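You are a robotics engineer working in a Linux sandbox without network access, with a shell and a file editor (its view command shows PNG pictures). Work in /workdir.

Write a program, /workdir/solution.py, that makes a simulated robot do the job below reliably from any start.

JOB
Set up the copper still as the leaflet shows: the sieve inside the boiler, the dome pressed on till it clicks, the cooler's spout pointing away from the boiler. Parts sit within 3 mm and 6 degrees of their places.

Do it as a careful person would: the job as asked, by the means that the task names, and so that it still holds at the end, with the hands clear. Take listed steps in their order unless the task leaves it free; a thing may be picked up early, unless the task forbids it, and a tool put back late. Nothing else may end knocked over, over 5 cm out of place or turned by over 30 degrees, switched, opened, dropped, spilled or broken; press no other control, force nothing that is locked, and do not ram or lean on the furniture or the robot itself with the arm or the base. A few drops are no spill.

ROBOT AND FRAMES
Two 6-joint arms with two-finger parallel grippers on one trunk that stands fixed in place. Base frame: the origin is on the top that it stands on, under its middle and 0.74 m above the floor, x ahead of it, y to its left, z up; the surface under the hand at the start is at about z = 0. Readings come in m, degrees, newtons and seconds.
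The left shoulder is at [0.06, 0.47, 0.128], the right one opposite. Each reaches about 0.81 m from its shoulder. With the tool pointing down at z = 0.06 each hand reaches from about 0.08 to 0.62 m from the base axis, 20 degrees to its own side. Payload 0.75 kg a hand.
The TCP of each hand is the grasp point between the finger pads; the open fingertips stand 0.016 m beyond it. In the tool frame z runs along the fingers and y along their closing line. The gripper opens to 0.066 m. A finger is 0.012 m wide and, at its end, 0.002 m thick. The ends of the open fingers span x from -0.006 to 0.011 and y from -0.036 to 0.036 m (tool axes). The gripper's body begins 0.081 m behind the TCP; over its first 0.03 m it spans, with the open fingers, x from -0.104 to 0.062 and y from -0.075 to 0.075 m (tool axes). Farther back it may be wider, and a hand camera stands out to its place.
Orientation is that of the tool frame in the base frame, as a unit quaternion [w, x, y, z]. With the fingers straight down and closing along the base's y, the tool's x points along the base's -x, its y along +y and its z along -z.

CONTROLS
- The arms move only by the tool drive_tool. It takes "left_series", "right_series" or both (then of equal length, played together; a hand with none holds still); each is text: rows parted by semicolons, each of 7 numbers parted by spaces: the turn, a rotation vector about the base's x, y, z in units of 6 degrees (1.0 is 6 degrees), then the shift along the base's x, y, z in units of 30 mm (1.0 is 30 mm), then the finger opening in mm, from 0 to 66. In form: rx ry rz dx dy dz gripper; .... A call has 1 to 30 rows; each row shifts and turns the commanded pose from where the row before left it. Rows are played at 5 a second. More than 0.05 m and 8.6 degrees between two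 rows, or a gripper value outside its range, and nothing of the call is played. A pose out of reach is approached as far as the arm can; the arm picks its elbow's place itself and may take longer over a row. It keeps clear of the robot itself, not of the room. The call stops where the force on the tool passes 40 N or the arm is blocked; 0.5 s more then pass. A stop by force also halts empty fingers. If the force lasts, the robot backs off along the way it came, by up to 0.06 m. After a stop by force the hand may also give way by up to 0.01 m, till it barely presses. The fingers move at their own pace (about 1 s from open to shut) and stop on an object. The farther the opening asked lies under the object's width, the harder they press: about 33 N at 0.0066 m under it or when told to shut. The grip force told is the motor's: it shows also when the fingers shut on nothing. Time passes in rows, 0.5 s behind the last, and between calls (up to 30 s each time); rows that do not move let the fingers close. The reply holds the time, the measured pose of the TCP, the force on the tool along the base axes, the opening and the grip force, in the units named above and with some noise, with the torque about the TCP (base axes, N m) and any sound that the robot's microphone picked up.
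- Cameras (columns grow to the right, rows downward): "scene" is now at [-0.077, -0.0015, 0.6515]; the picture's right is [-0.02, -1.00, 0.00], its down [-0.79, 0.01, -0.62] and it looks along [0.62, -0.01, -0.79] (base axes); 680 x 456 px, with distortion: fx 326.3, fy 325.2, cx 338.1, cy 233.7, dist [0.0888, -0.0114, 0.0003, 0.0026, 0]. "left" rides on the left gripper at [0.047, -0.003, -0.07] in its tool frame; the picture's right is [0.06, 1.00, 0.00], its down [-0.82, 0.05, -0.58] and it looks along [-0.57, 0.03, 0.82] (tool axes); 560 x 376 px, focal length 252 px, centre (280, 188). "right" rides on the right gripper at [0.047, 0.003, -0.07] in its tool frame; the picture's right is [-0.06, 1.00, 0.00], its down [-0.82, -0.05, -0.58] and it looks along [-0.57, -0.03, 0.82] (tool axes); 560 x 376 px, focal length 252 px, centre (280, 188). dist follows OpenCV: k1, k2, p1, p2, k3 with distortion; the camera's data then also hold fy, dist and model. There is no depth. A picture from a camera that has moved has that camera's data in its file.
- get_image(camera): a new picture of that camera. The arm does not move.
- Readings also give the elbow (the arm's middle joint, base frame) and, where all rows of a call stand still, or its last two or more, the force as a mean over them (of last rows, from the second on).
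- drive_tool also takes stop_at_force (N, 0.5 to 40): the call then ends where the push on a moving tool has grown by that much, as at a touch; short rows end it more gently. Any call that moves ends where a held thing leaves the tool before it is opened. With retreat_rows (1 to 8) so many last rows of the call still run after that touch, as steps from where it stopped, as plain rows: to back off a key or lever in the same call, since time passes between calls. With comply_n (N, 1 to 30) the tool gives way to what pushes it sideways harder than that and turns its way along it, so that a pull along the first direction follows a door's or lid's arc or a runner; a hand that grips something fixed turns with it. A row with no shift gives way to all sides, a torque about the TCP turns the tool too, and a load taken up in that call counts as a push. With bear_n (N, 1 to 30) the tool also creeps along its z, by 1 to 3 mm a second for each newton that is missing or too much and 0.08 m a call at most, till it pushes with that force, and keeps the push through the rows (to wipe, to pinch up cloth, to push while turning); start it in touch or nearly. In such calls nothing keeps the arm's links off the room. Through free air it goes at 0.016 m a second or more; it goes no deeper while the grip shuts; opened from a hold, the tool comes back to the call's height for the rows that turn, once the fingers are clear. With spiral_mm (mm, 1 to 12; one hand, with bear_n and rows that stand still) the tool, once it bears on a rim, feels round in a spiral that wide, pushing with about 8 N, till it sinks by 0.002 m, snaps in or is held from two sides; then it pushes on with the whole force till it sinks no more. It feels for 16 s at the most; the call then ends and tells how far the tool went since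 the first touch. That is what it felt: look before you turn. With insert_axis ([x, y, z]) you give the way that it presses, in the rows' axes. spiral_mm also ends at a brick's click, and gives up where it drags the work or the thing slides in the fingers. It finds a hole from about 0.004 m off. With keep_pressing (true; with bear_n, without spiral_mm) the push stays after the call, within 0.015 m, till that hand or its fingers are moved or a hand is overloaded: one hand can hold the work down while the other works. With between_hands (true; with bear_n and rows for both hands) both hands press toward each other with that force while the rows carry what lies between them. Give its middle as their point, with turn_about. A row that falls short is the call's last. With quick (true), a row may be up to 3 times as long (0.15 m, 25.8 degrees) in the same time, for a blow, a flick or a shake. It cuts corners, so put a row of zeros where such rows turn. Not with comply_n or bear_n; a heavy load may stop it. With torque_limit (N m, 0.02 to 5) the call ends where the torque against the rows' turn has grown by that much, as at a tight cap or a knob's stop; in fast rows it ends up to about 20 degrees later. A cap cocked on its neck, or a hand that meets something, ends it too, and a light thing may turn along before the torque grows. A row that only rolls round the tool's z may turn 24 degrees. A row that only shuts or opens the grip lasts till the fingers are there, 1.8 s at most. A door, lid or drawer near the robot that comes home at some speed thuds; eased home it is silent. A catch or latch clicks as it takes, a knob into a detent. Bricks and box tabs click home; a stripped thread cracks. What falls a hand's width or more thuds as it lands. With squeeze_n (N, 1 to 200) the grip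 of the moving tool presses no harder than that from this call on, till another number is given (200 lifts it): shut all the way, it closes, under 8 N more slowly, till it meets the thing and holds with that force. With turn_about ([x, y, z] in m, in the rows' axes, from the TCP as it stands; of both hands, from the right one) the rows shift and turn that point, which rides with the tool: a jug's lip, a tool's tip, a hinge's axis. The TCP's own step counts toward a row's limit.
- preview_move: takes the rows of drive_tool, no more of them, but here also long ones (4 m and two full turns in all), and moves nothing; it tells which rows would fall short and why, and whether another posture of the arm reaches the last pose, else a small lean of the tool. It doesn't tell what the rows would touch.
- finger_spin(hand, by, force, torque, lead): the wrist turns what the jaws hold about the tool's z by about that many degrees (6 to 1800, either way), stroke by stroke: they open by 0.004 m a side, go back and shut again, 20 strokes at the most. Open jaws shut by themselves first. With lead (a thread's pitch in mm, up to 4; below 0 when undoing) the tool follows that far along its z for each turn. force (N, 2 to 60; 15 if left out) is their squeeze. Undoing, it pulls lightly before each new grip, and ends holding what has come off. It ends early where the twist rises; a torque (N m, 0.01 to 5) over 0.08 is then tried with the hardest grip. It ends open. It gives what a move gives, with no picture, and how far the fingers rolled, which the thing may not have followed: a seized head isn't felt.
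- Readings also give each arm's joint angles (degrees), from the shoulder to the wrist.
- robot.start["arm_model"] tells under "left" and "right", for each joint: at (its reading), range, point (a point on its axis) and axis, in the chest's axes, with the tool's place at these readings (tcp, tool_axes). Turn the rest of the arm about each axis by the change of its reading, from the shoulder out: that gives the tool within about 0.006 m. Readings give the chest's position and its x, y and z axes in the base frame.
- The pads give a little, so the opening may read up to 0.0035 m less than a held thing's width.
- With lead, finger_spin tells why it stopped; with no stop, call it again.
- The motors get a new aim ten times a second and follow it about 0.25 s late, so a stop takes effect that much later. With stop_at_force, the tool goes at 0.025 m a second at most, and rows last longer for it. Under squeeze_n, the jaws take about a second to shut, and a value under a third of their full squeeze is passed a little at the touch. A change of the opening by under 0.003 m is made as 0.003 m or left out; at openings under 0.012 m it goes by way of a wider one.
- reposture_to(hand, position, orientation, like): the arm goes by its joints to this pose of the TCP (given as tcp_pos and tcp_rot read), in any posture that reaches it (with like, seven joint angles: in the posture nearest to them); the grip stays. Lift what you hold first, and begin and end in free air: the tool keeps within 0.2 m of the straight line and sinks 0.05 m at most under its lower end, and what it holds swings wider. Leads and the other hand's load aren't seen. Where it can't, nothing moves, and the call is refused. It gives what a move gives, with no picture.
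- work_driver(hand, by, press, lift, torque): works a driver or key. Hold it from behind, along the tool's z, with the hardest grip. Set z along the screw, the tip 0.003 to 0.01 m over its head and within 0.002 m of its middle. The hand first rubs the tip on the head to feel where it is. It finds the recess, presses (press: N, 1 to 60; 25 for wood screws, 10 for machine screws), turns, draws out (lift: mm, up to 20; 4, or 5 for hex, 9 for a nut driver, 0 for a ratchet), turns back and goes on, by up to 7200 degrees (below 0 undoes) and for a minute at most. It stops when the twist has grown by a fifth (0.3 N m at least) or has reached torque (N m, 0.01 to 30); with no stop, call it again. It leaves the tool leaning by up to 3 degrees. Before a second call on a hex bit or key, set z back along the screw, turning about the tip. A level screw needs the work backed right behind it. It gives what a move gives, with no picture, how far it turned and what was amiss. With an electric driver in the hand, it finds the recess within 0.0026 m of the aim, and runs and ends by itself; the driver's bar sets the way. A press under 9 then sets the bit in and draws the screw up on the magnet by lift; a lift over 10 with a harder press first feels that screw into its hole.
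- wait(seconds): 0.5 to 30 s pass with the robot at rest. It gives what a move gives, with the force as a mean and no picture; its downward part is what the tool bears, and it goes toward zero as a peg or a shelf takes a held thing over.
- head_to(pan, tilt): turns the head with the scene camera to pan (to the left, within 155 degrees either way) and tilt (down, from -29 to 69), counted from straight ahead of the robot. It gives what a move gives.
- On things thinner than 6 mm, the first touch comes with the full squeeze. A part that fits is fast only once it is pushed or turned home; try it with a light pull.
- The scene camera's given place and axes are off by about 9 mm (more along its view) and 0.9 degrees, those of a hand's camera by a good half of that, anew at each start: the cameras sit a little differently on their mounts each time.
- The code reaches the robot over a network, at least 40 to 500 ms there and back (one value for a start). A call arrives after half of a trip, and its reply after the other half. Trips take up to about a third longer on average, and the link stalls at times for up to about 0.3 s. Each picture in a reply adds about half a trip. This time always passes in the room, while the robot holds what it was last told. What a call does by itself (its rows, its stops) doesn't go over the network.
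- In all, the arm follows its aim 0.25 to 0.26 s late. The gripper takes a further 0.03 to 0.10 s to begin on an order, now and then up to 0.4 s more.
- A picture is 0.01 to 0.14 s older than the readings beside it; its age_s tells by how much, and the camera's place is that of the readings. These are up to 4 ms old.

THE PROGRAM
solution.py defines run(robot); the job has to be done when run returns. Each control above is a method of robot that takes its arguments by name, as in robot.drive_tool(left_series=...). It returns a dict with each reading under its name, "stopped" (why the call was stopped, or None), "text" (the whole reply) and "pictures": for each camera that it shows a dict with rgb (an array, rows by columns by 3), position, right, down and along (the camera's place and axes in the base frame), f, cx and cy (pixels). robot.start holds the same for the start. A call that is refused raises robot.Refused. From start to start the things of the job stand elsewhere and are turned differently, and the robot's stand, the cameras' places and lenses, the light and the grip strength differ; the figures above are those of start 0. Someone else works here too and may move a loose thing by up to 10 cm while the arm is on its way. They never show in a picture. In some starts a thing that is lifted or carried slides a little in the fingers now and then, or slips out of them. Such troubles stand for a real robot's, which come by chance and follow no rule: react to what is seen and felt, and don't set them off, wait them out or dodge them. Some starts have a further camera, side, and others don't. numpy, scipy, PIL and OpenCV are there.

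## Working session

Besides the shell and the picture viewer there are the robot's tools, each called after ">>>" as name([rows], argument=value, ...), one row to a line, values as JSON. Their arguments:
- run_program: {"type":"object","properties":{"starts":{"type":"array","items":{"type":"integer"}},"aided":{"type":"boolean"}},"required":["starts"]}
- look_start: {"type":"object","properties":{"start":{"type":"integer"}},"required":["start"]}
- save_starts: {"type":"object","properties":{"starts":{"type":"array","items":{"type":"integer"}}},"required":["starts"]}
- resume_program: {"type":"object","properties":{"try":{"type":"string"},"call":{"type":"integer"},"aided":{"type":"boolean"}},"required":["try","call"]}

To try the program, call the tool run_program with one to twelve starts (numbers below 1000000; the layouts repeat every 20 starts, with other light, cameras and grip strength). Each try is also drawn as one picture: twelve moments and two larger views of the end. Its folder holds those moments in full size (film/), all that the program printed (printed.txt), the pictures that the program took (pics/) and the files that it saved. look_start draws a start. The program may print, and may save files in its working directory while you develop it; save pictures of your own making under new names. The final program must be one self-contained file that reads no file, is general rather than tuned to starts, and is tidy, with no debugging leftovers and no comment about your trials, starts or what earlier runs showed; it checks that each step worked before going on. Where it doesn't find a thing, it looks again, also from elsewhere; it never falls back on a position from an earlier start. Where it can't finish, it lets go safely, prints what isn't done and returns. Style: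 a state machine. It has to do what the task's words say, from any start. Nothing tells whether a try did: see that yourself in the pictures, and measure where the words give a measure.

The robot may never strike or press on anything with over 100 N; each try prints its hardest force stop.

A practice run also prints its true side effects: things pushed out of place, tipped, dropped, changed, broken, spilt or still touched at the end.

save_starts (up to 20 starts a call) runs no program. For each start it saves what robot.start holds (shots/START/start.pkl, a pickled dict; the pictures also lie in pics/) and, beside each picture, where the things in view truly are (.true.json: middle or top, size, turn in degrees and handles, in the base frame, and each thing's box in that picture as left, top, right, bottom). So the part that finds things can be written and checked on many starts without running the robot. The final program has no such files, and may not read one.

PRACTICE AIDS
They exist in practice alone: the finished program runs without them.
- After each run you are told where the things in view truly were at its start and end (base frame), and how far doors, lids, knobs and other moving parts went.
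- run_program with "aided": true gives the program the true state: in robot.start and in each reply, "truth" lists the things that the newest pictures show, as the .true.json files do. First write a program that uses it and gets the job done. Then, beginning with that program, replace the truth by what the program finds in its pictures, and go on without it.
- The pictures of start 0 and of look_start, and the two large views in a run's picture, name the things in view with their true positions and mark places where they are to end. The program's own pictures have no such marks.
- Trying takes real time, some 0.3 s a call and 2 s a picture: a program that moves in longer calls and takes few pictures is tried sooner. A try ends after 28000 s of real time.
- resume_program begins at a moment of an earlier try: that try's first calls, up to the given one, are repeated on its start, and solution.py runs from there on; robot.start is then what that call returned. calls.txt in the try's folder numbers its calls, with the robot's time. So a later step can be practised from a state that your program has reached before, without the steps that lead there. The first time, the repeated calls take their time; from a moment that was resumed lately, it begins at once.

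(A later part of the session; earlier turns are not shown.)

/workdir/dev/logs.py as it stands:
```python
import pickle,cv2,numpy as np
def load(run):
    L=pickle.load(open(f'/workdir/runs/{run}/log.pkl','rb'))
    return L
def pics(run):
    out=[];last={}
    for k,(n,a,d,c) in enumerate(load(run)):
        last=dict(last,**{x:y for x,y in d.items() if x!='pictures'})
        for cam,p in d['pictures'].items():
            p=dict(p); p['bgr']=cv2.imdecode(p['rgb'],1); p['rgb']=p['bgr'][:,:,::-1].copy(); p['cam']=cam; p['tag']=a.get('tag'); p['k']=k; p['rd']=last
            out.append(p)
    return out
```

```bash
cd /workdir && ls -la . src dev runs tmp | head -120
```

```text
.:
total 48
drwxr-xr-x  9 agent agent 4096 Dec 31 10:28 .
drwxr-xr-x 22 root  root  4096 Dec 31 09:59 ..
drwxr-xr-x  2 agent agent 4096 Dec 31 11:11 dev
drwxr-xr-x  2 agent agent 4096 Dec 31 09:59 pics
drwxr-xr-x 15 agent agent 4096 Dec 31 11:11 runs
drwxr-xr-x 22 agent agent 4096 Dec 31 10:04 shots
-rw-r--r--  1 agent agent 5683 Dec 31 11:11 solution.py
drwxr-xr-x  2 agent agent 4096 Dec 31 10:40 src
drwxr-xr-x  3 agent agent 4096 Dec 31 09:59 start0
drwxr-xr-x  2 agent agent 4096 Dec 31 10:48 tmp

dev:
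total 68
drwxr-xr-x 2 agent agent 4096 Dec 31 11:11 .
drwxr-xr-x 9 agent agent 4096 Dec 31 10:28 ..
-rw-r--r-- 1 agent agent  806 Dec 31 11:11 an1.py
-rw-r--r-- 1 agent agent 2941 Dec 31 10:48 ard.py
-rw-r--r-- 1 agent agent 1382 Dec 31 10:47 armfit.py
-rw-r--r-- 1 agent agent 4805 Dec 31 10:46 ba.py
-rw-r--r-- 1 agent agent 2267 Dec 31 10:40 fitfinger.py
-rw-r--r-- 1 agent agent 1828 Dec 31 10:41 initposes.py
-rw-r--r-- 1 agent agent  507 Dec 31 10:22 logs.py
-rw-r--r-- 1 agent agent  848 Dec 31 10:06 mont.py
-rw-r--r-- 1 agent agent 2869 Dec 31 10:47 par.json
-rw-r--r-- 1 agent agent 1109 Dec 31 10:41 showba.py
-rw-r--r-- 1 agent agent 6981 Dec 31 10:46 shp.py
-rw-r--r-- 1 agent agent 4711 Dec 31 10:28 xlib.py

runs:
total 60
drwxr-xr-x 15 agent agent 4096 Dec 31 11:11 .
drwxr-xr-x  9 agent agent 4096 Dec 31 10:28 ..
drwxr-xr-x  3 agent agent 4096 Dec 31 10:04 002_start1
drwxr-xr-x  4 agent agent 4096 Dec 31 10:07 003_start1
drwxr-xr-x  4 agent agent 4096 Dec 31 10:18 004_start1
drwxr-xr-x  4 agent agent 4096 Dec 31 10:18 004_start21
drwxr-xr-x  4 agent agent 4096 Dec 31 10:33 005_start13
drwxr-xr-x  4 agent agent 4096 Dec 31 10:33 005_start17
drwxr-xr-x  4 agent agent 4096 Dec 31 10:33 005_start19
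drwxr-xr-x  4 agent agent 4096 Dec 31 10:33 005_start26
drwxr-xr-x  4 agent agent 4096 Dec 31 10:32 005_start3
drwxr-xr-x  4 agent agent 4096 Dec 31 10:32 005_start35
drwxr-xr-x  4 agent agent 4096 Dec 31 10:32 005_start7
drwxr-xr-x  4 agent agent 4096 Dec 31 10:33 005_start9
drwxr-xr-x  4 agent agent 4096 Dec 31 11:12 006_start3

src:
total 36
drwxr-xr-x 2 agent agent  4096 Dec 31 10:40 .
drwxr-xr-x 9 agent agent  4096 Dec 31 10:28 ..
-rw-r--r-- 1 agent agent  2660 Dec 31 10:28 a_head.py
-rw-r--r-- 1 agent agent  9449 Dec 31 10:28 b_solids.py
-rw-r--r-- 1 agent agent 10546 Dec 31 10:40 d_vision.py

tmp:
total 14132
drwxr-xr-x 2 agent agent    4096 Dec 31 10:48 .
drwxr-xr-x 9 agent agent    4096 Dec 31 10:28 ..
-rw-r--r-- 1 agent agent  867456 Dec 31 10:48 arm.pkl
-rw-r--r-- 1 agent agent    1521 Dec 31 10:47 ba.txt
-rw-r--r-- 1 agent agent   32443 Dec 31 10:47 ba_004_start1.pkl
-rw-r--r-- 1 agent agent   33492 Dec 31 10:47 ba_004_start21.pkl
-rw-r--r-- 1 agent agent   60471 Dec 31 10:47 ba_005_start13.pkl
-rw-r--r-- 1 agent agent   60471 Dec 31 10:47 ba_005_start17.pkl
-rw-r--r-- 1 agent agent   60471 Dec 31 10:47 ba_005_start19.pkl
-rw-r--r-- 1 agent agent   60471 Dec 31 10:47 ba_005_start26.pkl
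-rw-r--r-- 1 agent agent   60471 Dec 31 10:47 ba_005_start3.pkl
-rw-r--r-- 1 agent agent   60471 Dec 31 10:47 ba_005_start35.pkl
-rw-r--r-- 1 agent agent   60471 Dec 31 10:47 ba_005_start7.pkl
-rw-r--r-- 1 agent agent   60471 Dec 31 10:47 ba_005_start9.pkl
-rw-r--r-- 1 agent agent 2256407 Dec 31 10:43 m.png
-rw-r--r-- 1 agent agent 2823866 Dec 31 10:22 m0.png
-rw-r--r-- 1 agent agent 2878017 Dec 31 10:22 m1.png
-rw-r--r-- 1 agent agent 2807524 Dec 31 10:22 m2.png
-rw-r--r-- 1 agent agent 2251408 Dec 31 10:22 m3.png
-rw-r--r-- 1 agent agent    2789 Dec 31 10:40 mounts.pkl
```

```bash
cd /workdir && cat src/a_head.py src/b_solids.py src/d_vision.py
```

```text
"""Sets up the copper still with two arms, guided by the three cameras.

The parts' outlines are fitted to the edges in the pictures. One Kalman filter holds where
the parts are, how each held part sits in its hand, and how far arms and cameras are from
their readings. A state machine takes the parts through the leaflet's steps in order.

Lengths are in metres, except in the shape tables, which are in millimetres.
"""
import itertools

import cv2
import numpy as np
from scipy.spatial import ConvexHull
from scipy.spatial.transform import Rotation

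MM = 0.001
DEG = np.pi / 180
UP = np.array([0.0, 0.0, 1.0])
HANDS = ("left", "right")
OTHER = {"left": "right", "right": "left"}


# ---------------------------------------------------------------- poses

def unit(v):
    return v / np.maximum(np.linalg.norm(v, axis=-1, keepdims=True), 1e-12)


def norm(v):
    return float(np.linalg.norm(v))


def dot(a, b):
    return np.einsum("...i,...i->...", a, b)


def wrap(angle):
    return (angle + np.pi) % (2 * np.pi) - np.pi


def rot(vector):
    return cv2.Rodrigues(np.asarray(vector, float))[0]


def rotvec(matrix):
    return Rotation.from_matrix(matrix[:3, :3]).as_rotvec()


def rot_x(a):
    c, s = np.cos(a), np.sin(a)
    return np.array([[1, 0, 0], [0, c, -s], [0, s, c]])


def rot_y(a):
    c, s = np.cos(a), np.sin(a)
    return np.array([[c, 0, s], [0, 1, 0], [-s, 0, c]])


def rot_z(a):
    c, s = np.cos(a), np.sin(a)
    return np.array([[c, -s, 0], [s, c, 0], [0, 0, 1]])


def pose(position=(0, 0, 0), axes=None):
    result = np.eye(4)
    result[:3, 3] = position
    if axes is not None:
        result[:3, :3] = axes
    return result


def inverse(frame):
    return pose(-frame[:3, :3].T @ frame[:3, 3], frame[:3, :3].T)


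def carry(frame, points):
    return np.asarray(points) @ frame[:3, :3].T + frame[:3, 3]


def shifted(frame, shift):
    return pose(frame[:3, 3] + shift, frame[:3, :3])


def nudged(frame, step):
    """The frame shifted by step[:3] and turned about its own origin by step[3:]."""
    return pose(frame[:3, 3] + step[:3], rot(step[3:]) @ frame[:3, :3])


def between(start, end):
    """The step for which nudged(start, step) is end."""
    return np.r_[end[:3, 3] - start[:3, 3], rotvec(end[:3, :3] @ start[:3, :3].T)]


def lever(arm):
    """Maps the step of a frame to the step of a frame fixed to it, `arm` away."""
    result = np.eye(6)
    result[:3, 3:] = [[0, arm[2], -arm[1]], [-arm[2], 0, arm[0]], [arm[1], -arm[0], 0]]
    return result


def heading(frame):
    return float(np.arctan2(frame[1, 0], frame[0, 0]))


def lean(frame):
    return float(np.arccos(np.clip(frame[2, 2], -1, 1)))


# ---------------------------------------------------------------- solids

TABLE, WOOD, IRON, COPPER, BRASS, STEEL, ROBOT = range(7)
SKIN = 0.4 * MM     # solids are this much thinner to a ray, so that none hides its own outline
PITCH = 1.0         # spacing of outline samples (mm)


def spread(length):
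    count = max(1, int(length / PITCH + 0.37))
    return (np.arange(count) + 0.5) / count


def clip_rays(planes, eye, rays):
    """Where rays enter and leave the convex solid given by its planes."""
    height = planes[:, :3] @ eye + planes[:, 3]
    rate = rays @ planes[:, :3].T
    reach = -height / np.where(np.abs(rate) < 1e-9, 1e-9, rate)
    enter = np.where(rate <= -1e-9, reach, 0).max(axis=1)
    leave = np.where(rate > -1e-9, reach, np.inf).min(axis=1)
    return np.maximum(enter, 0), leave


def box_corners(low, high):
    return np.array(list(itertools.product(*zip(low, high))), float)


class Solid:
    """A piece of a shape.

    edges: rows of point, tangent, the two faces' normals and whether it shows as a crease.
    rounds: rows of axis point, axis, radius and the normal's radial and axial share; the
    outline of these surfaces slides with the point of view.
    """

    def __init__(self, material):
        self.material = material
        self.edges = np.zeros((0, 13))
        self.rounds = np.zeros((0, 9))

    def add_edges(self, points, tangent, first, second, crease):
        columns = [np.broadcast_to(c, points.shape) for c in (points * MM, tangent, first, second)]
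        self.edges = np.vstack([self.edges, np.c_[np.hstack(columns), np.full(len(points), crease)]])

    def add_rounds(self, points, axis, radii, normal):
        count = len(points)
        rows = np.c_[points * MM, np.tile(axis, (count, 1)), radii * MM, np.tile(normal, (count, 1))]
        self.rounds = np.vstack([self.rounds, rows])


class Lathe(Solid):
    """A turned solid. Its (radius, height) profile runs outward, up, inward and down;
    a third entry marks a corner that shows as a line."""
    CELL = 0.2

    def __init__(self, material, profile, x=0.0):
        super().__init__(material)
        corners = np.array([c[:2] for c in profile], float)
        sides = np.roll(corners, -1, axis=0) - corners
        normals = unit(np.c_[sides[:, 1], -sides[:, 0]])
        for k, (r, z) in enumerate(corners):
            before, after, crease = normals[k - 1], normals[k], len(profile[k]) > 2
            if r > 0 and (crease or before[0] * after[1] > before[1] * after[0]):
                angle = spread(2 * np.pi * r) * 2 * np.pi
                out = np.c_[np.cos(angle), np.sin(angle), 0 * angle]
                self.add_edges(out * r + [x, 0, z], np.cross(UP, out), out * before[0] + UP * before[1],
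                               out * after[0] + UP * after[1], crease)
            if abs(after[0]) > 0.05 and r + sides[k, 0] / 2 > 0:
                along = corners[k] + np.outer(spread(norm(sides[k])), sides[k])
                self.add_rounds(np.outer(along[:, 1], UP) + [x, 0, 0], UP, along[:, 0], after)
        radius, low, high = corners[:, 0].max(), corners[:, 1].min(), corners[:, 1].max()
        self.origin = np.array([x, 0, low - 1]) * MM
        self.corners = box_corners((x - radius, -radius, low), (x + radius, radius, high)) * MM
        self.planes = np.unique(ConvexHull(self.corners).equations.round(9), axis=0)
        section = np.zeros((int((high - low + 2) / self.CELL), int((radius + 1) / self.CELL)), np.uint8)
        cv2.fillPoly(section, [np.round((corners - [0, low - 1]) / self.CELL).astype(np.int32)], 1)
        self.section = cv2.erode(section, cv2.getStructuringElement(cv2.MORPH_ELLIPSE, (5, 5))) > 0

    def hit(self, eye, rays):
        enter, leave = clip_rays(self.planes, eye, rays)
        result = np.full(len(rays), np.inf)
        chosen = np.flatnonzero(enter < leave)
        if len(chosen):
            span = (leave - enter)[chosen]
            steps = np.linspace(0, 1, int(span.max() / (1.2 * MM)) + 2)
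            depth = (enter[chosen, None] + span[:, None] * steps).astype(np.float32)
            start, ray = (eye - self.origin).astype(np.float32), rays[chosen].astype(np.float32)
            x, y, z = (start[k] + ray[:, k, None] * depth for k in range(3))
            scale = np.float32(1 / (self.CELL * MM))
            column = np.minimum((np.sqrt(x * x + y * y) * scale + 0.5).astype(int), self.section.shape[1] - 1)
            inside = self.section[(z * scale + 0.5).astype(int), column]
            result[chosen] = np.where(inside, depth, np.inf).min(axis=1)
        return result


class Tube(Solid):
    """A round bar along a line of points."""

    def __init__(self, material, points, radius):
        super().__init__(material)
        points = np.array(points, float)
        self.points, self.radius = points * MM, radius * MM
        self.corners = box_corners(points.min(axis=0) - radius, points.max(axis=0) + radius) * MM
            along = a + np.outer(spread(norm(b - a)), b - a)
            self.add_rounds(along, unit(b - a), np.full(len(along), radius), (1, 0))

    def hit(self, eye, rays):
        return np.min([hit_bar(eye, rays, a, b, self.radius - SKIN)
                       for a, b in zip(self.points, self.points[1:])], axis=0)


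def hit_bar(eye, rays, a, b, radius):
    axis, offset = unit(b - a), a - eye
    slant, ahead = rays @ axis, rays @ offset
    along = np.clip((slant * ahead - offset @ axis) / np.maximum(1 - slant ** 2, 1e-9), 0, norm(b - a))
    nearest = offset + np.outer(along, axis)
    depth = dot(nearest, rays)
    inside = radius ** 2 - (dot(nearest, nearest) - depth ** 2)
    return np.where((inside > 0) & (depth > 0), depth - np.sqrt(np.abs(inside)), np.inf)


class Block(Solid):
    """The convex hull of some corners."""

    def __init__(self, material, corners, outlined=True, skin=SKIN):
        super().__init__(material)
        corners = np.array(corners, float)
        hull = ConvexHull(corners)
        self.corners = corners * MM
        self.planes = np.unique(hull.equations.round(9), axis=0) * [1, 1, 1, MM] + [0, 0, 0, skin]
        found = {}
        for face, neighbours in enumerate(hull.neighbors if outlined else []):
            for other in neighbours[neighbours > face]:
                first, second = hull.equations[[face, other], :3]
                if first @ second < 0.999:
                    found[tuple(np.intersect1d(hull.simplices[face], hull.simplices[other]))] = first, second
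        for (i, j), (first, second) in sorted(found.items(), key=lambda item: item[0]):
            side = corners[j] - corners[i]
            self.add_edges(corners[i] + np.outer(spread(norm(side)), side), unit(side), first, second, False)

    def hit(self, eye, rays):
        enter, leave = clip_rays(self.planes, eye, rays)
        return np.where(enter < leave, enter, np.inf)


class Shape:
    """A rigid thing made of solids."""

    def __init__(self, *solids):
        self.solids = solids
        self.edges = np.vstack([s.edges for s in solids])
        self.rounds = np.vstack([s.rounds for s in solids])
        self.materials = np.concatenate([np.full(len(s.edges), s.material) for s in solids]
                                        + 2 * [np.full(len(s.rounds), s.material) for s in solids])
        corners = np.vstack([s.corners for s in solids])
        self.middle = (corners.min(axis=0) + corners.max(axis=0)) / 2
        self.radius = np.linalg.norm(corners - self.middle, axis=1).max()

    def outline(self, eye):
        """Sample numbers, points, tangents, outward directions and crease flags, as seen from eye."""
        e, r = self.edges, self.rounds
        view = eye - e[:, :3]
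        first, second = dot(view, e[:, 6:9]) > 0, dot(view, e[:, 9:12]) > 0
        crease = first & second & (e[:, 12] > 0)
        shown = np.flatnonzero((first != second) | crease)
        e = e[shown]
        pieces = [(shown, e[:, :3], e[:, 3:6], e[:, 6:9] + e[:, 9:12], crease[shown])]
        view, axis = eye - r[:, :3], r[:, 3:6]
        height = dot(view, axis)
        flat = view - axis * height[:, None]
        cosine = (r[:, 6] - r[:, 8] * height / r[:, 7]) / np.maximum(np.linalg.norm(flat, axis=1), 1e-9)
        shown = np.flatnonzero(np.abs(cosine) < 1)
        r, axis, flat, cosine = r[shown], axis[shown], unit(flat[shown]), cosine[shown, None]
        for k, side in enumerate((1, -1)):
            out = flat * cosine + side * np.cross(axis, flat) * np.sqrt(1 - cosine ** 2)
            pieces.append((shown + len(self.edges) + k * len(self.rounds), r[:, :3] + out * r[:, 6:7],
                           axis * r[:, 7:8] - out * r[:, 8:9], out * r[:, 7:8] + axis * r[:, 8:9],
                           np.zeros(len(r), bool)))
        return [np.concatenate(column) for column in zip(*pieces)]

    def hit(self, eye, rays):
        """Distance to the first surface along each ray, and its material."""
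        depth, material = np.full(len(rays), np.inf), np.full(len(rays), TABLE)
        offset = self.middle - eye
        near = np.flatnonzero(offset @ offset - np.maximum(rays @ offset, 0) ** 2 < self.radius ** 2)
        for solid in self.solids if len(near) else ():
            found = solid.hit(eye, rays[near])
            closer = found < depth[near]
            depth[near[closer]], material[near[closer]] = found[closer], solid.material
        return depth, material


# ---------------------------------------------------------------- pictures

TABLE_TONE = np.array([5.05, 0.14, 0.25])   # a light wooden top, as tone() gives it
DIRECTIONS = 12


def tone(rgb):
    """Log brightness, log red over green and log green over blue."""
    logs = np.log(rgb + np.float32(6))
    return np.stack([np.log(rgb.mean(axis=-1) + 6), logs[..., 0] - logs[..., 1], logs[..., 1] - logs[..., 2]], -1)


def ramp(value, low, high):
    return np.clip((value - low) / (high - low), 0, 1)


def likeness(material, inner, outer):
    """How much a step between two tones (taken relative to the table's) looks like a material's border."""
    light, red, yellow = np.moveaxis(inner, -1, 0)
    lighter, redder, yellower = np.moveaxis(inner - outer, -1, 0)
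    if material in (IRON, ROBOT):
        return ramp(-light, 0.35, 0.7) * ramp(-lighter, 0.05, 0.3) * ramp(-red, -0.45, -0.25)
    if material == COPPER:
        return ramp(red, 0.14, 0.3) * ramp(redder, 0.01, 0.08) * ramp(red - 0.5 * yellow, 0, 0.1)
    if material == WOOD:
        return ramp(red, 0.04, 0.12) * ramp(-red, -0.45, -0.33) * ramp(redder + yellower, 0.04, 0.14)
    if material == BRASS:
        return ramp(yellow - red, 0.08, 0.22) * ramp(yellower - redder, 0.02, 0.12) * ramp(light, -1.6, -1.2)
    return (ramp(-red - yellow, -0.25, -0.02) * ramp(light, -1.2, -0.8)
            * np.maximum(ramp(-redder - yellower, -0.03, 0.04), ramp(lighter, 0.2, 0.5)))


class Picture:
    def __init__(self, data):
        self.rgb = cv2.GaussianBlur(np.asarray(data["rgb"], np.float32), (0, 0), 0.6)
        self.size = np.array(self.rgb.shape[1::-1])
        self.focal = np.array([data["f"], data.get("fy", data["f"])])
        self.centre = np.array([data["cx"], data["cy"]]) - 0.5
        self.distortion = np.asarray(data.get("dist", np.zeros(5)), float)
        axes = Rotation.from_matrix(np.c_[data["right"], data["down"], data["along"]]).as_matrix()
        self.told = pose(data["position"], axes)
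        tones = tone(self.rgb[::5, ::5].reshape(-1, 3))
        self.table = TABLE_TONE
        for width in ((0.7, 0.14, 0.2), (0.5, 0.06, 0.08)):
            alike = (np.abs(tones - self.table) < width).all(axis=1)
            if alike.sum() > 50:
                self.table = np.median(tones[alike], axis=0)
        self.borders, self.maps = None, {}

    def project(self, camera, points):
        local = (points - camera[:3, 3]) @ camera[:3, :3]
        flat = local[..., :2] / np.maximum(local[..., 2:], 1e-4)
        if self.distortion.any():
            k1, k2, p1, p2, k3 = self.distortion
            x, y = np.moveaxis(np.clip(flat, -2, 2), -1, 0)
            r2 = np.minimum(x * x + y * y, 3)
            flat = flat * (1 + r2 * (k1 + r2 * (k2 + r2 * k3)))[..., None] + np.stack(
                [2 * p1 * x * y + p2 * (r2 + 2 * x * x), p1 * (r2 + 2 * y * y) + 2 * p2 * x * y], -1)
        return flat * self.focal + self.centre

    def rays(self, camera, pixels):
        flat = ((np.asarray(pixels, float) - self.centre) / self.focal).reshape(-1, 1, 2)
        flat = cv2.undistortPoints(flat, np.eye(3), self.distortion)[:, 0]
        return unit(np.c_[flat, np.ones(len(flat))]) @ camera[:3, :3].T

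    def holds(self, pixels, margin=3):
        return ((pixels > margin) & (pixels < self.size - 1 - margin)).all(axis=-1)

    def sample(self, pixels):
        return cv2.remap(self.rgb, pixels.astype(np.float32), None, cv2.INTER_CUBIC,
                         borderMode=cv2.BORDER_REPLICATE).clip(0, 255)

    def find_borders(self):
        smooth = cv2.GaussianBlur(self.rgb, (0, 0), 0.8)
        mixed = smooth + 1.5 * (smooth - smooth.mean(axis=2, keepdims=True))
        dx, dy = cv2.Sobel(mixed, -1, 1, 0), cv2.Sobel(mixed, -1, 0, 1)
        rows, columns = np.nonzero(cv2.Canny(dx.astype(np.int16), dy.astype(np.int16), 16, 30, L2gradient=True))
        dx, dy = dx[rows, columns], dy[rows, columns]
        angle = np.arctan2(2 * dot(dx, dy), dot(dx, dx) - dot(dy, dy)) / 2
        pixels, step = np.c_[columns, rows], 1.7 * np.c_[np.cos(angle), np.sin(angle)]
        spots = np.clip(np.round([pixels - step, pixels + step]).astype(int), 0, self.size - 1)
        behind, ahead = tone(self.rgb[spots[..., 1], spots[..., 0]]) - self.table
        return np.r_[pixels, pixels], np.r_[angle, angle + np.pi], np.r_[behind, ahead], np.r_[ahead, behind]

    def distances(self, material):
        """For each outward direction, every pixel's distance to such a border of the material."""
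        if material not in self.maps:
            self.borders = self.borders or self.find_borders()
            pixels, angles, inner, outer = self.borders
            alike = likeness(material, inner, outer) > 0.35
            pixels, angles, maps = pixels[alike], angles[alike], []
            for k in range(DIRECTIONS):
                facing = np.abs(wrap(angles - 2 * np.pi * k / DIRECTIONS)) < 2 * np.pi / DIRECTIONS
                blank = np.ones(self.rgb.shape[:2], np.uint8)
                blank[pixels[facing, 1], pixels[facing, 0]] = 0
                maps.append(np.minimum(cv2.distanceTransform(blank, cv2.DIST_L2, 3), 300))
            self.maps[material] = np.array(maps)
        return self.maps[material]

    def closeness(self, outline, pixels, blur):
        """How well the outline lies on borders, for each set of pixels that it might be drawn at."""
        spots = np.clip((pixels + 0.5).astype(int), 0, self.size - 1)
        direction = np.round(np.arctan2(*outline.normal.T[::-1]) / (2 * np.pi) * DIRECTIONS).astype(int) % DIRECTIONS
        distance = np.zeros(pixels.shape[:2], np.float32)
        for material in np.unique(outline.material):
            own = outline.material == material
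            distance[:, own] = self.distances(material)[direction[own], spots[:, own, 1], spots[:, own, 0]]
        return np.where(self.holds(pixels, 0), 1 / (1 + (distance / blur) ** 2), 0.15).mean(axis=1)

    def steps(self, outline, reach, count=4):
        """The likeliest edges across each sample of an outline: their offsets in pixels and their weights."""
        offsets = np.arange(-reach - 2, reach + 2.1, 0.5)
        line = outline.pixel[:, None] + offsets[:, None] * outline.normal[:, None]
        side = (outline.normal[:, ::-1] * [1, -1])[:, None]
        colours = (self.sample(line - side) + self.sample(line) + self.sample(line + side)) / 3
        change = colours[:, 2:] - colours[:, :-2]
        grey = change.mean(axis=2)
        strength = np.sqrt(grey ** 2 + 1.5 * ((change - grey[..., None]) ** 2).sum(axis=2))
        before, peak, after = strength[:, 2:-4], strength[:, 3:-3], strength[:, 4:-2]
        tones = tone(colours) - self.table
        alike = np.zeros(peak.shape)
        for material in np.unique(outline.material):
            own = outline.material == material
            alike[own] = likeness(material, tones[own, 1:-7], tones[own, 7:-1])
        alike[~outline.border] = 0.4
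        weight = ((peak > before) & (peak >= after)) * ramp(peak, 1.5, 4) * peak / (peak + 6) * (0.04 + 0.96 * alike)
        place = offsets[4:-4] + 0.25 * (after - before) / np.maximum(2 * peak - before - after, 1e-6)
        best = np.argsort(-weight, axis=1)[:, :count]
        weight = np.take_along_axis(weight, best, 1)
        return np.where(weight > 0, np.take_along_axis(place, best, 1), 0), weight


class Outline:
    """Visible samples of things' edges, as columns of equal length."""

    def __init__(self, **columns):
        self.__dict__.update(columns)

    def __len__(self):
        return len(self.point)

    def __getitem__(self, chosen):
        return Outline(**{name: column[chosen] for name, column in vars(self).items()})

    def thinned(self, count):
        return self[np.unique(np.linspace(0, len(self) - 1, min(count, len(self))).astype(int))]


def cast(eye, rays, bodies, bars=()):
    """Distance and material of what each ray meets first."""
    depth, material = np.full(len(rays), np.inf), np.full(len(rays), TABLE)
    for shape, frame in bodies.values():
        found, kind = shape.hit(carry(inverse(frame), eye), rays @ frame[:3, :3])
        material, depth = np.where(found < depth, kind, material), np.minimum(found, depth)
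    for a, b, radius in bars:
        found = hit_bar(eye, rays, a, b, radius)
        material, depth = np.where(found < depth, ROBOT, material), np.minimum(found, depth)
    return depth, material


def trace(picture, camera, bodies, names, bars=(), spacing=3.0):
    """The outline that the named bodies should show, with all bodies and bars hiding what lies behind them."""
    eye, pieces = camera[:3, 3], []
    for k, name in enumerate(names):
        shape, frame = bodies[name]
        number, point, tangent, outward, crease = shape.outline(carry(inverse(frame), eye))
        pieces.append((np.full(len(number), k), number, carry(frame, point), tangent @ frame[:3, :3].T,
                       outward @ frame[:3, :3].T, ~crease, shape.materials[number]))
    labels = "body", "number", "point", "tangent", "outward", "border", "material"
    line = Outline(**{label: np.concatenate(column) for label, column in zip(labels, zip(*pieces))})
    line.pixel = picture.project(camera, line.point)
    line = line[picture.holds(line.pixel) & (unit(line.point - eye) @ camera[:3, 2] > 0.5)]
    line.flow = np.stack([picture.project(camera, line.point + 1e-5 * axis) - line.pixel
                          for axis in np.eye(3)], -1) / 1e-5
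    normal = unit(dot(line.flow, line.tangent[:, None]))[:, ::-1] * [1, -1]
    line.normal = normal * np.where(dot(normal, dot(line.flow, line.outward[:, None])) < 0, -1, 1)[:, None]
    cell = np.c_[line.pixel // spacing, np.round(line.normal), line.body].astype(int) @ [1, 1 << 10, 1 << 20, 1 << 23, 1 << 26]
    order = np.lexsort((line.number * 7919 % 101, cell))
    rank = np.arange(len(order)) - np.searchsorted(cell[order], cell[order])
    line, cell = line[order[rank < 3]], cell[order[rank < 3]]
    distance = np.linalg.norm(line.point - eye, axis=1)
    rays = (line.point - eye) / distance[:, None]
    shown = np.flatnonzero(cast(eye, rays, bodies, bars)[0] > distance - 0.5 * MM)
    shown = shown[np.unique(cell[shown], return_index=True)[1]]
    line = line[shown]
    line.pull = np.einsum("ni,nij->nj", line.normal, line.flow)
    beside = cast(eye, unit(rays[shown] + unit(line.pull) * 2 / picture.focal[0]), bodies)[1]
    line.border &= beside != line.material
    return line[~(np.isin(line.material, (IRON, ROBOT)) & np.isin(beside, (IRON, ROBOT)))]
```

```bash
cd /workdir && cat dev/shp.py && cat dev/par.json
```

```text
import sys,json,os
for f in ('a_head','b_solids','d_vision'): exec(open(f'/workdir/src/{f}.py').read())
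from logs import *
PAR=dict(
 base=dict(c=1,t=16,hx=135,hy=65,rx=-65,ri=24,ro=36,rh=4,px=90,fr=24,fh=2,sr=14,s0=26,s1=48,dr=33,d0=58,top=70,di=31),
 burner=dict(r=23,h=18,r2=7,h2=25,h3=30,r3=3,top=35),
 trivet=dict(ro=41,ri=37,h0=7,h1=42,top=50,ro2=41,ri2=37,w=5,l0=37.5,l1=40.5),
 boiler=dict(r0=30,r1=36,r2=43,r3=48.5,r4=50,r5=48,r6=42,r7=33,nr=24,nz=58,top=76,ni=22.2),
 sieve=dict(r=17,fr=20,f0=19,f1=21,fi=14.5,sr=2.5,kr=6,k0=33,top=47),
 dome=dict(sr=20,sz=6,r0=23,r1=27,r2=29,r3=27.5,r4=22,r5=14,nr=9,nz=44,top=60,ni=7),
 cooler=dict(lr=29,lz=67,r=29,h=72,ri=26,nr=9,top=84,ni=7,sz=20,sx=50,sx2=55,sz2=13,sr=3),
 thermometer=dict(fr=13.7,r=15,h=17,top=28,sr=3),
 pipe=dict(r=5,D=156,b0=86,br=6.5,top=101,z0=80,x1=30,z1=84,x2=148,z2=47,z3=37,l0=49,bi=4),
 rest=dict(c=1,hx=102.5,hy=30,t=10,r=9,x0=-78,x1=78,h0=73,h1=24),
 stand=dict(c=1,h=25,t=10,r=8,top=28),
 finger=dict(a=6,a2=6,t=2,b=18,b2=18,yi=3,yo=28,y0=0,top=16),
)
if os.path.exists('/workdir/dev/par.json'):
    for k,v in json.load(open('/workdir/dev/par.json')).items(): PAR[k].update({a:b for a,b in v.items() if a in PAR[k]})
class NS:
    def __init__(s,d): s.__dict__.update(d)
def board(x,y,t,c): return np.vstack([box_corners((-x,-y,c),(x,y,t-c)),box_corners((c-x,c-y,0),(x-c,y-c,t))])
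def make(name,par=None,side=1):
    p=NS(par or PAR[name])
    if name=='base':
        return Shape(Block(WOOD,board(p.hx,p.hy,p.t,p.c)),
          Lathe(IRON,[(p.ri,p.t),(p.ro,p.t),(p.ro,p.t+p.rh-1),(p.ro-1,p.t+p.rh),(p.ri+1,p.t+p.rh),(p.ri,p.t+p.rh-1)],p.rx),
          Lathe(IRON,[(0,p.t),(p.fr,p.t),(p.fr,p.t+p.fh),(p.sr,p.s0),(p.sr,p.s1),(p.dr,p.d0),(p.dr,p.top),(p.di,p.top),(p.di-1,p.top-1),(p.di-1,63),(0,63)],p.px))
    if name=='burner':
        return Shape(Lathe(BRASS,[(0,0),(p.r,0),(p.r,p.h),(p.r2,p.h2),(p.r2,p.h3),(0,p.h3)]),Lathe(STEEL,[(0,p.h3-1),(p.r3,p.h3-1),(p.r3,p.top),(0,p.top)]))
    if name=='trivet':
        return Shape(Lathe(IRON,[(p.ri,0),(p.ro,0),(p.ro,p.h0),(p.ri,p.h0)]),Lathe(IRON,[(p.ri2,p.h1),(p.ro2,p.h1),(p.ro2,p.top),(p.ri2+1,p.top),(p.ri2,p.top-1)]),
          *[Block(IRON,box_corners((p.l0,-p.w,p.h0-1),(p.l1,p.w,p.h1+1))@rot_z(k*np.pi/2+np.pi/4).T) for k in range(4)])
    if name=='boiler':
        return Shape(Lathe(COPPER,[(0,0),(p.r0,0),(p.r1,5),(p.r2,12),(p.r3,21),(p.r4,30),(p.r5,38),(p.r6,47),(p.r7,54),(p.nr,p.nz),(p.nr,p.top,1),(p.ni,p.top,1),(p.ni-1,p.top-1),(p.ni-1,60),(0,60)]))
    if name=='sieve':
        return Shape(Lathe(STEEL,[(0,0),(p.r,0),(p.r,p.f0),(p.fr,p.f0),(p.fr,p.f1),(p.fi,p.f1,1),(p.fi,2),(p.sr,2),(p.sr,p.k0),(p.kr,p.k0),(p.kr,p.top-1),(p.kr-1,p.top),(0,p.top)]))
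    if name=='dome':
        return Shape(Lathe(COPPER,[(0,0),(p.sr,0),(p.sr,p.sz),(p.r0,p.sz+.01),(p.r1,14),(p.r2,21),(p.r3,28),(p.r4,34),(p.r5,40),(p.nr,p.nz),(p.nr,p.top,1),(p.ni,p.top,1),(p.ni-1,p.top-1),(p.ni-1,50),(0,50)]))
    if name=='cooler':
        return Shape(Lathe(COPPER,[(0,0),(p.r,0),(p.r,p.lz-1),(p.lr,p.lz),(p.lr,p.h),(p.ri,p.h,1),(p.ri,62),(p.nr,62),(p.nr,p.top,1),(p.ni,p.top,1),(p.ni-1,p.top-1),(p.ni-1,74),(0,74)]),
          Tube(COPPER,[(28,0,p.sz),(p.sx,0,p.sz),(p.sx2,0,p.sz2)],p.sr))
    if name=='thermometer':
        return Shape(Lathe(STEEL,[(0,0),(p.sr,0),(p.sr,p.h),(p.r,p.h),(p.r,p.top-1),(p.fr,p.top,1),(0,p.top)]))
    if name=='pipe':
        x=-78
        return Shape(Lathe(BRASS,[(0,p.b0),(p.br,p.b0),(p.br,p.top),(p.bi,p.top,1),(p.bi,p.b0+2),(0,p.b0+2)],x),
          Lathe(COPPER,[(0,p.l0),(p.r,p.l0),(p.r,p.b0+1),(0,p.b0+1)],x),Lathe(COPPER,[(0,0),(p.r,0),(p.r,20),(0,21)],x+p.D),
          Tube(COPPER,[(x+3,0,p.z0),(x+p.x1,0,p.z1),(x+p.x2,0,p.z2),(x+p.D,0,p.z3),(x+p.D,0,20)],p.r))
    if name=='rest':
        return Shape(Block(WOOD,board(p.hx,p.hy,p.t,p.c)),*[Lathe(WOOD,[(0,p.t-2),(p.r,p.t-2),(p.r,h),(0,h)],x) for x,h in((p.x0,p.h0),(p.x1,p.h1))])
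    if name=='stand':
        return Shape(Block(WOOD,board(p.h,p.h,p.t,p.c)),Lathe(WOOD,[(0,p.t-2),(p.r,p.t-2),(p.r,p.top,1),(4,p.top,1),(4,12),(0,12)]))
    if name=='finger':
        c=[(p.a,p.y0,p.top),(-p.a2,p.y0,p.top),(p.a,p.y0+p.t,p.top),(-p.a2,p.y0+p.t,p.top),(p.b,p.yi,-45),(-p.b2,p.yi,-45),(p.b,p.yo,-45),(-p.b2,p.yo,-45)]
        return Shape(Block(ROBOT,np.array(c)*[1,side,1]),Block(ROBOT,box_corners((-20,4,-80),(24,60,-34))*[1,side,1],False))
NAMES={'still base':'base','spirit burner':'burner','iron trivet':'trivet','copper boiler':'boiler','herb sieve':'sieve','copper dome':'dome','copper cooler':'cooler','swan neck pipe':'pipe','still thermometer':'thermometer','small wooden stand':'stand','pipe rest':'rest'}
def true_pose(t):
    n=NAMES[t['name']]; R=rot_z(t['yaw']*DEG); c=np.array([*t['centre'][:2],t['foot_top_z'][0]])
    if n=='cooler': c=c-R@[.0145,0,0]
    return pose(c,R)
def mount(h):
    s=1 if h=='left' else -1
    R=Rotation.from_matrix(np.array([[.06*s,1,0],[-.82,.05*s,-.575],[-.575,.034*s,.82]]).T).as_matrix()
    return pose((.047,-.003*s,-.07),R)
def draw(pic,line,off=None,w=None,scale=2):
    im=cv2.resize(pic.rgb[:,:,::-1].clip(0,255).astype(np.uint8),None,fx=scale,fy=scale,interpolation=cv2.INTER_CUBIC)
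    for k,u in enumerate(line.pixel):
        c=(0,255,0) if w is None or w[k]>0.1 else (0,0,255)
        if c[1] and not line.border[k]: c=(255,255,0)
        x,y=np.round((u+.5)*scale-.5).astype(int); im[y,x]=c
        if scale<3: im[y,x+1]=c
        else: im[y:y+2,x:x+2]=c
    return im
def cam_jac(line,cam):
    return -np.c_[line.pull,np.cross(line.point-cam[:3,3],line.pull)]
def choose(off,w,pred,sig):
    sc=w/(1+((off-pred[:,None])/sig)**2)**2
    k=sc.argmax(1); i=np.arange(len(k)); return off[i,k],sc[i,k]
rng=np.random.default_rng(0)
def coarse(pic,cam,bodies,names,sd):
    line=trace(pic,cam,bodies,names); line=line[line.border].thinned(200)
    if len(line)<20: return cam,0
    J=-np.concatenate([line.flow,np.cross((line.point-cam[:3,3])[:,None],line.flow)],2)*sd
    A=J.reshape(-1,6); U,S,Vt=np.linalg.svd(A/np.sqrt(len(line)),full_matrices=False); B=A@Vt.T
    Z=rng.normal(size=(2000,6)); blur=max(2,S[0]/4)
    while True:
        sc=pic.closeness(line,line.pixel+(Z@B.T).reshape(len(Z),-1,2),blur)-0.003*(Z**2).sum(1)
        o=np.argsort(-sc)[:20]
        if blur<1.6: break
        Z=np.r_[Z[o],np.repeat(Z[o],30,0)+rng.normal(size=(600,6))*np.minimum(.5,blur*.6/S)]; blur*=.75
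    return nudged(cam,(Z[o[0]]@Vt)*sd),sc[o[0]]
def fine(pic,cam,bodies_fn,names,sd,reaches=(5,3)):
    cam0=cam
    for reach in reaches:
        line=trace(pic,cam,bodies_fn(cam),names)
        if len(line)<20: return cam,line,np.zeros(len(line)),np.zeros(len(line)),np.diag(1/sd**2)
        off,w=pic.steps(line,reach); J=cam_jac(line,cam); d=np.zeros(6); e0=between(cam0,cam)
        for sig in np.geomspace(reach,1,6):
            o,ww=choose(off,w,J@d,sig); H=J.T@(J*ww[:,None])+np.diag(1/sd**2)
            d=np.linalg.solve(H,J.T@(ww*o)-e0/sd**2)
        cam=nudged(cam,d)
    return cam,line,o-J@d,ww,H
{"base": {"c": 1.8358893624840225, "t": 18.2984744200476, "hx": 134.65592498566792, "hy": 64.72078840433991, "rx": -70.02338165582687, "ri": 23.44041101933164, "ro": 36.319981006273935, "rh": 5.061804145971943, "px": 84.93718090730181, "fr": 23.824195368505944, "fh": -0.746601046021841, "sr": 14.155717216012706, "s0": 26.92404958680694, "s1": 46.36783500557224, "dr": 31.711328007767627, "d0": 57.95960018219525, "top": 70, "di": 30}, "burner": {"r": 22.24558150122862, "h": 19.272577603361526, "r2": 7, "h2": 24.59403338201998, "h3": 30, "r3": 3.0453024970397093, "top": 35}, "trivet": {"ro": 40.76324814637411, "ri": 37.49807502391753, "h0": 9.837245979171525, "h1": 40.015339268533126, "top": 50, "ro2": 40.76263419859719, "ri2": 37.34164467442514, "w": 4.518029344109945, "l0": 37.605612711029394, "l1": 40.60307081450488}, "boiler": {"r0": 34.15111562169332, "r1": 41.620006276343254, "r2": 46.34269351231583, "r3": 49.1580698143089, "r4": 48.936649586903265, "r5": 45.35236557442464, "r6": 38.79583404603539, "r7": 29.2811912849582, "nr": 24, "nz": 57.23589458186646, "top": 76, "ni": 21.35116187886794}, "sieve": {"r": 17, "fr": 19.528428834243858, "f0": 19.5, "f1": 21.9599278195441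, "fi": 14.42984815273882, "sr": 2.4627620798006364, "kr": 5.79445678151731, "k0": 33.39458180451491, "top": 47}, "dome": {"sr": 18.48853963706141, "sz": 8.304755673954924, "r0": 24.948979071122253, "r1": 27.796637564063094, "r2": 28.62524544472561, "r3": 25.576285012345345, "r4": 19.3765095970479, "r5": 10.89068590986027, "nr": 8.849112702632961, "nz": 45.9853332322311, "top": 60, "ni": 6.442129509600311}, "cooler": {"lr": 29, "lz": 67, "r": 27.391849662943702, "h": 69.65784533431611, "ri": 25.69304450251075, "nr": 8.997648044503288, "top": 84, "ni": 6.562301221494296, "sz": 18.1198172132536, "sx": 47.45322306088232, "sx2": 53.459307569584624, "sz2": 11.720086222058852, "sr": 2.9376711483132163}, "thermometer": {"fr": 13.78501613058645, "r": 15, "h": 17, "top": 28, "sr": 3}, "pipe": {"r": 4.776450663639765, "D": 155.02706561948563, "b0": 84.18332409661718, "br": 6.294758475700303, "top": 101.40902014242997, "z0": 77.3488656515733, "x1": 40.186410221663124, "z1": 81.3077448409924, "x2": 147.1800001673938, "z2": 49.58485118581575, "z3": 39.17445737553078, "l0": 49, "bi": 3.9068095992942373}, "rest": {"c": 0.8299891888185922, "hx": 102.12148954788219, "hy": 29.57492445622509, "t": 12.026724459797364, "r": 10.864064689147959, "x0": -77.54221838915655, "x1": 77.4502605457447, "h0": 73, "h1": 27.767293790382944}, "stand": {"c": 0.9991545238848901, "h": 24.638241175383428, "t": 12.057235358831909, "r": 7.890926549755398, "top": 28}, "finger": {"a": 7.098905634297254, "a2": 2.848593969232615, "t": 1.5850340372554839, "b": 19.200089783238692, "b2": 25.125261856889324, "yi": 6.2056642630390835, "yo": 29.012189491062536, "y0": -0.0478122751821937, "top": 16}}
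```

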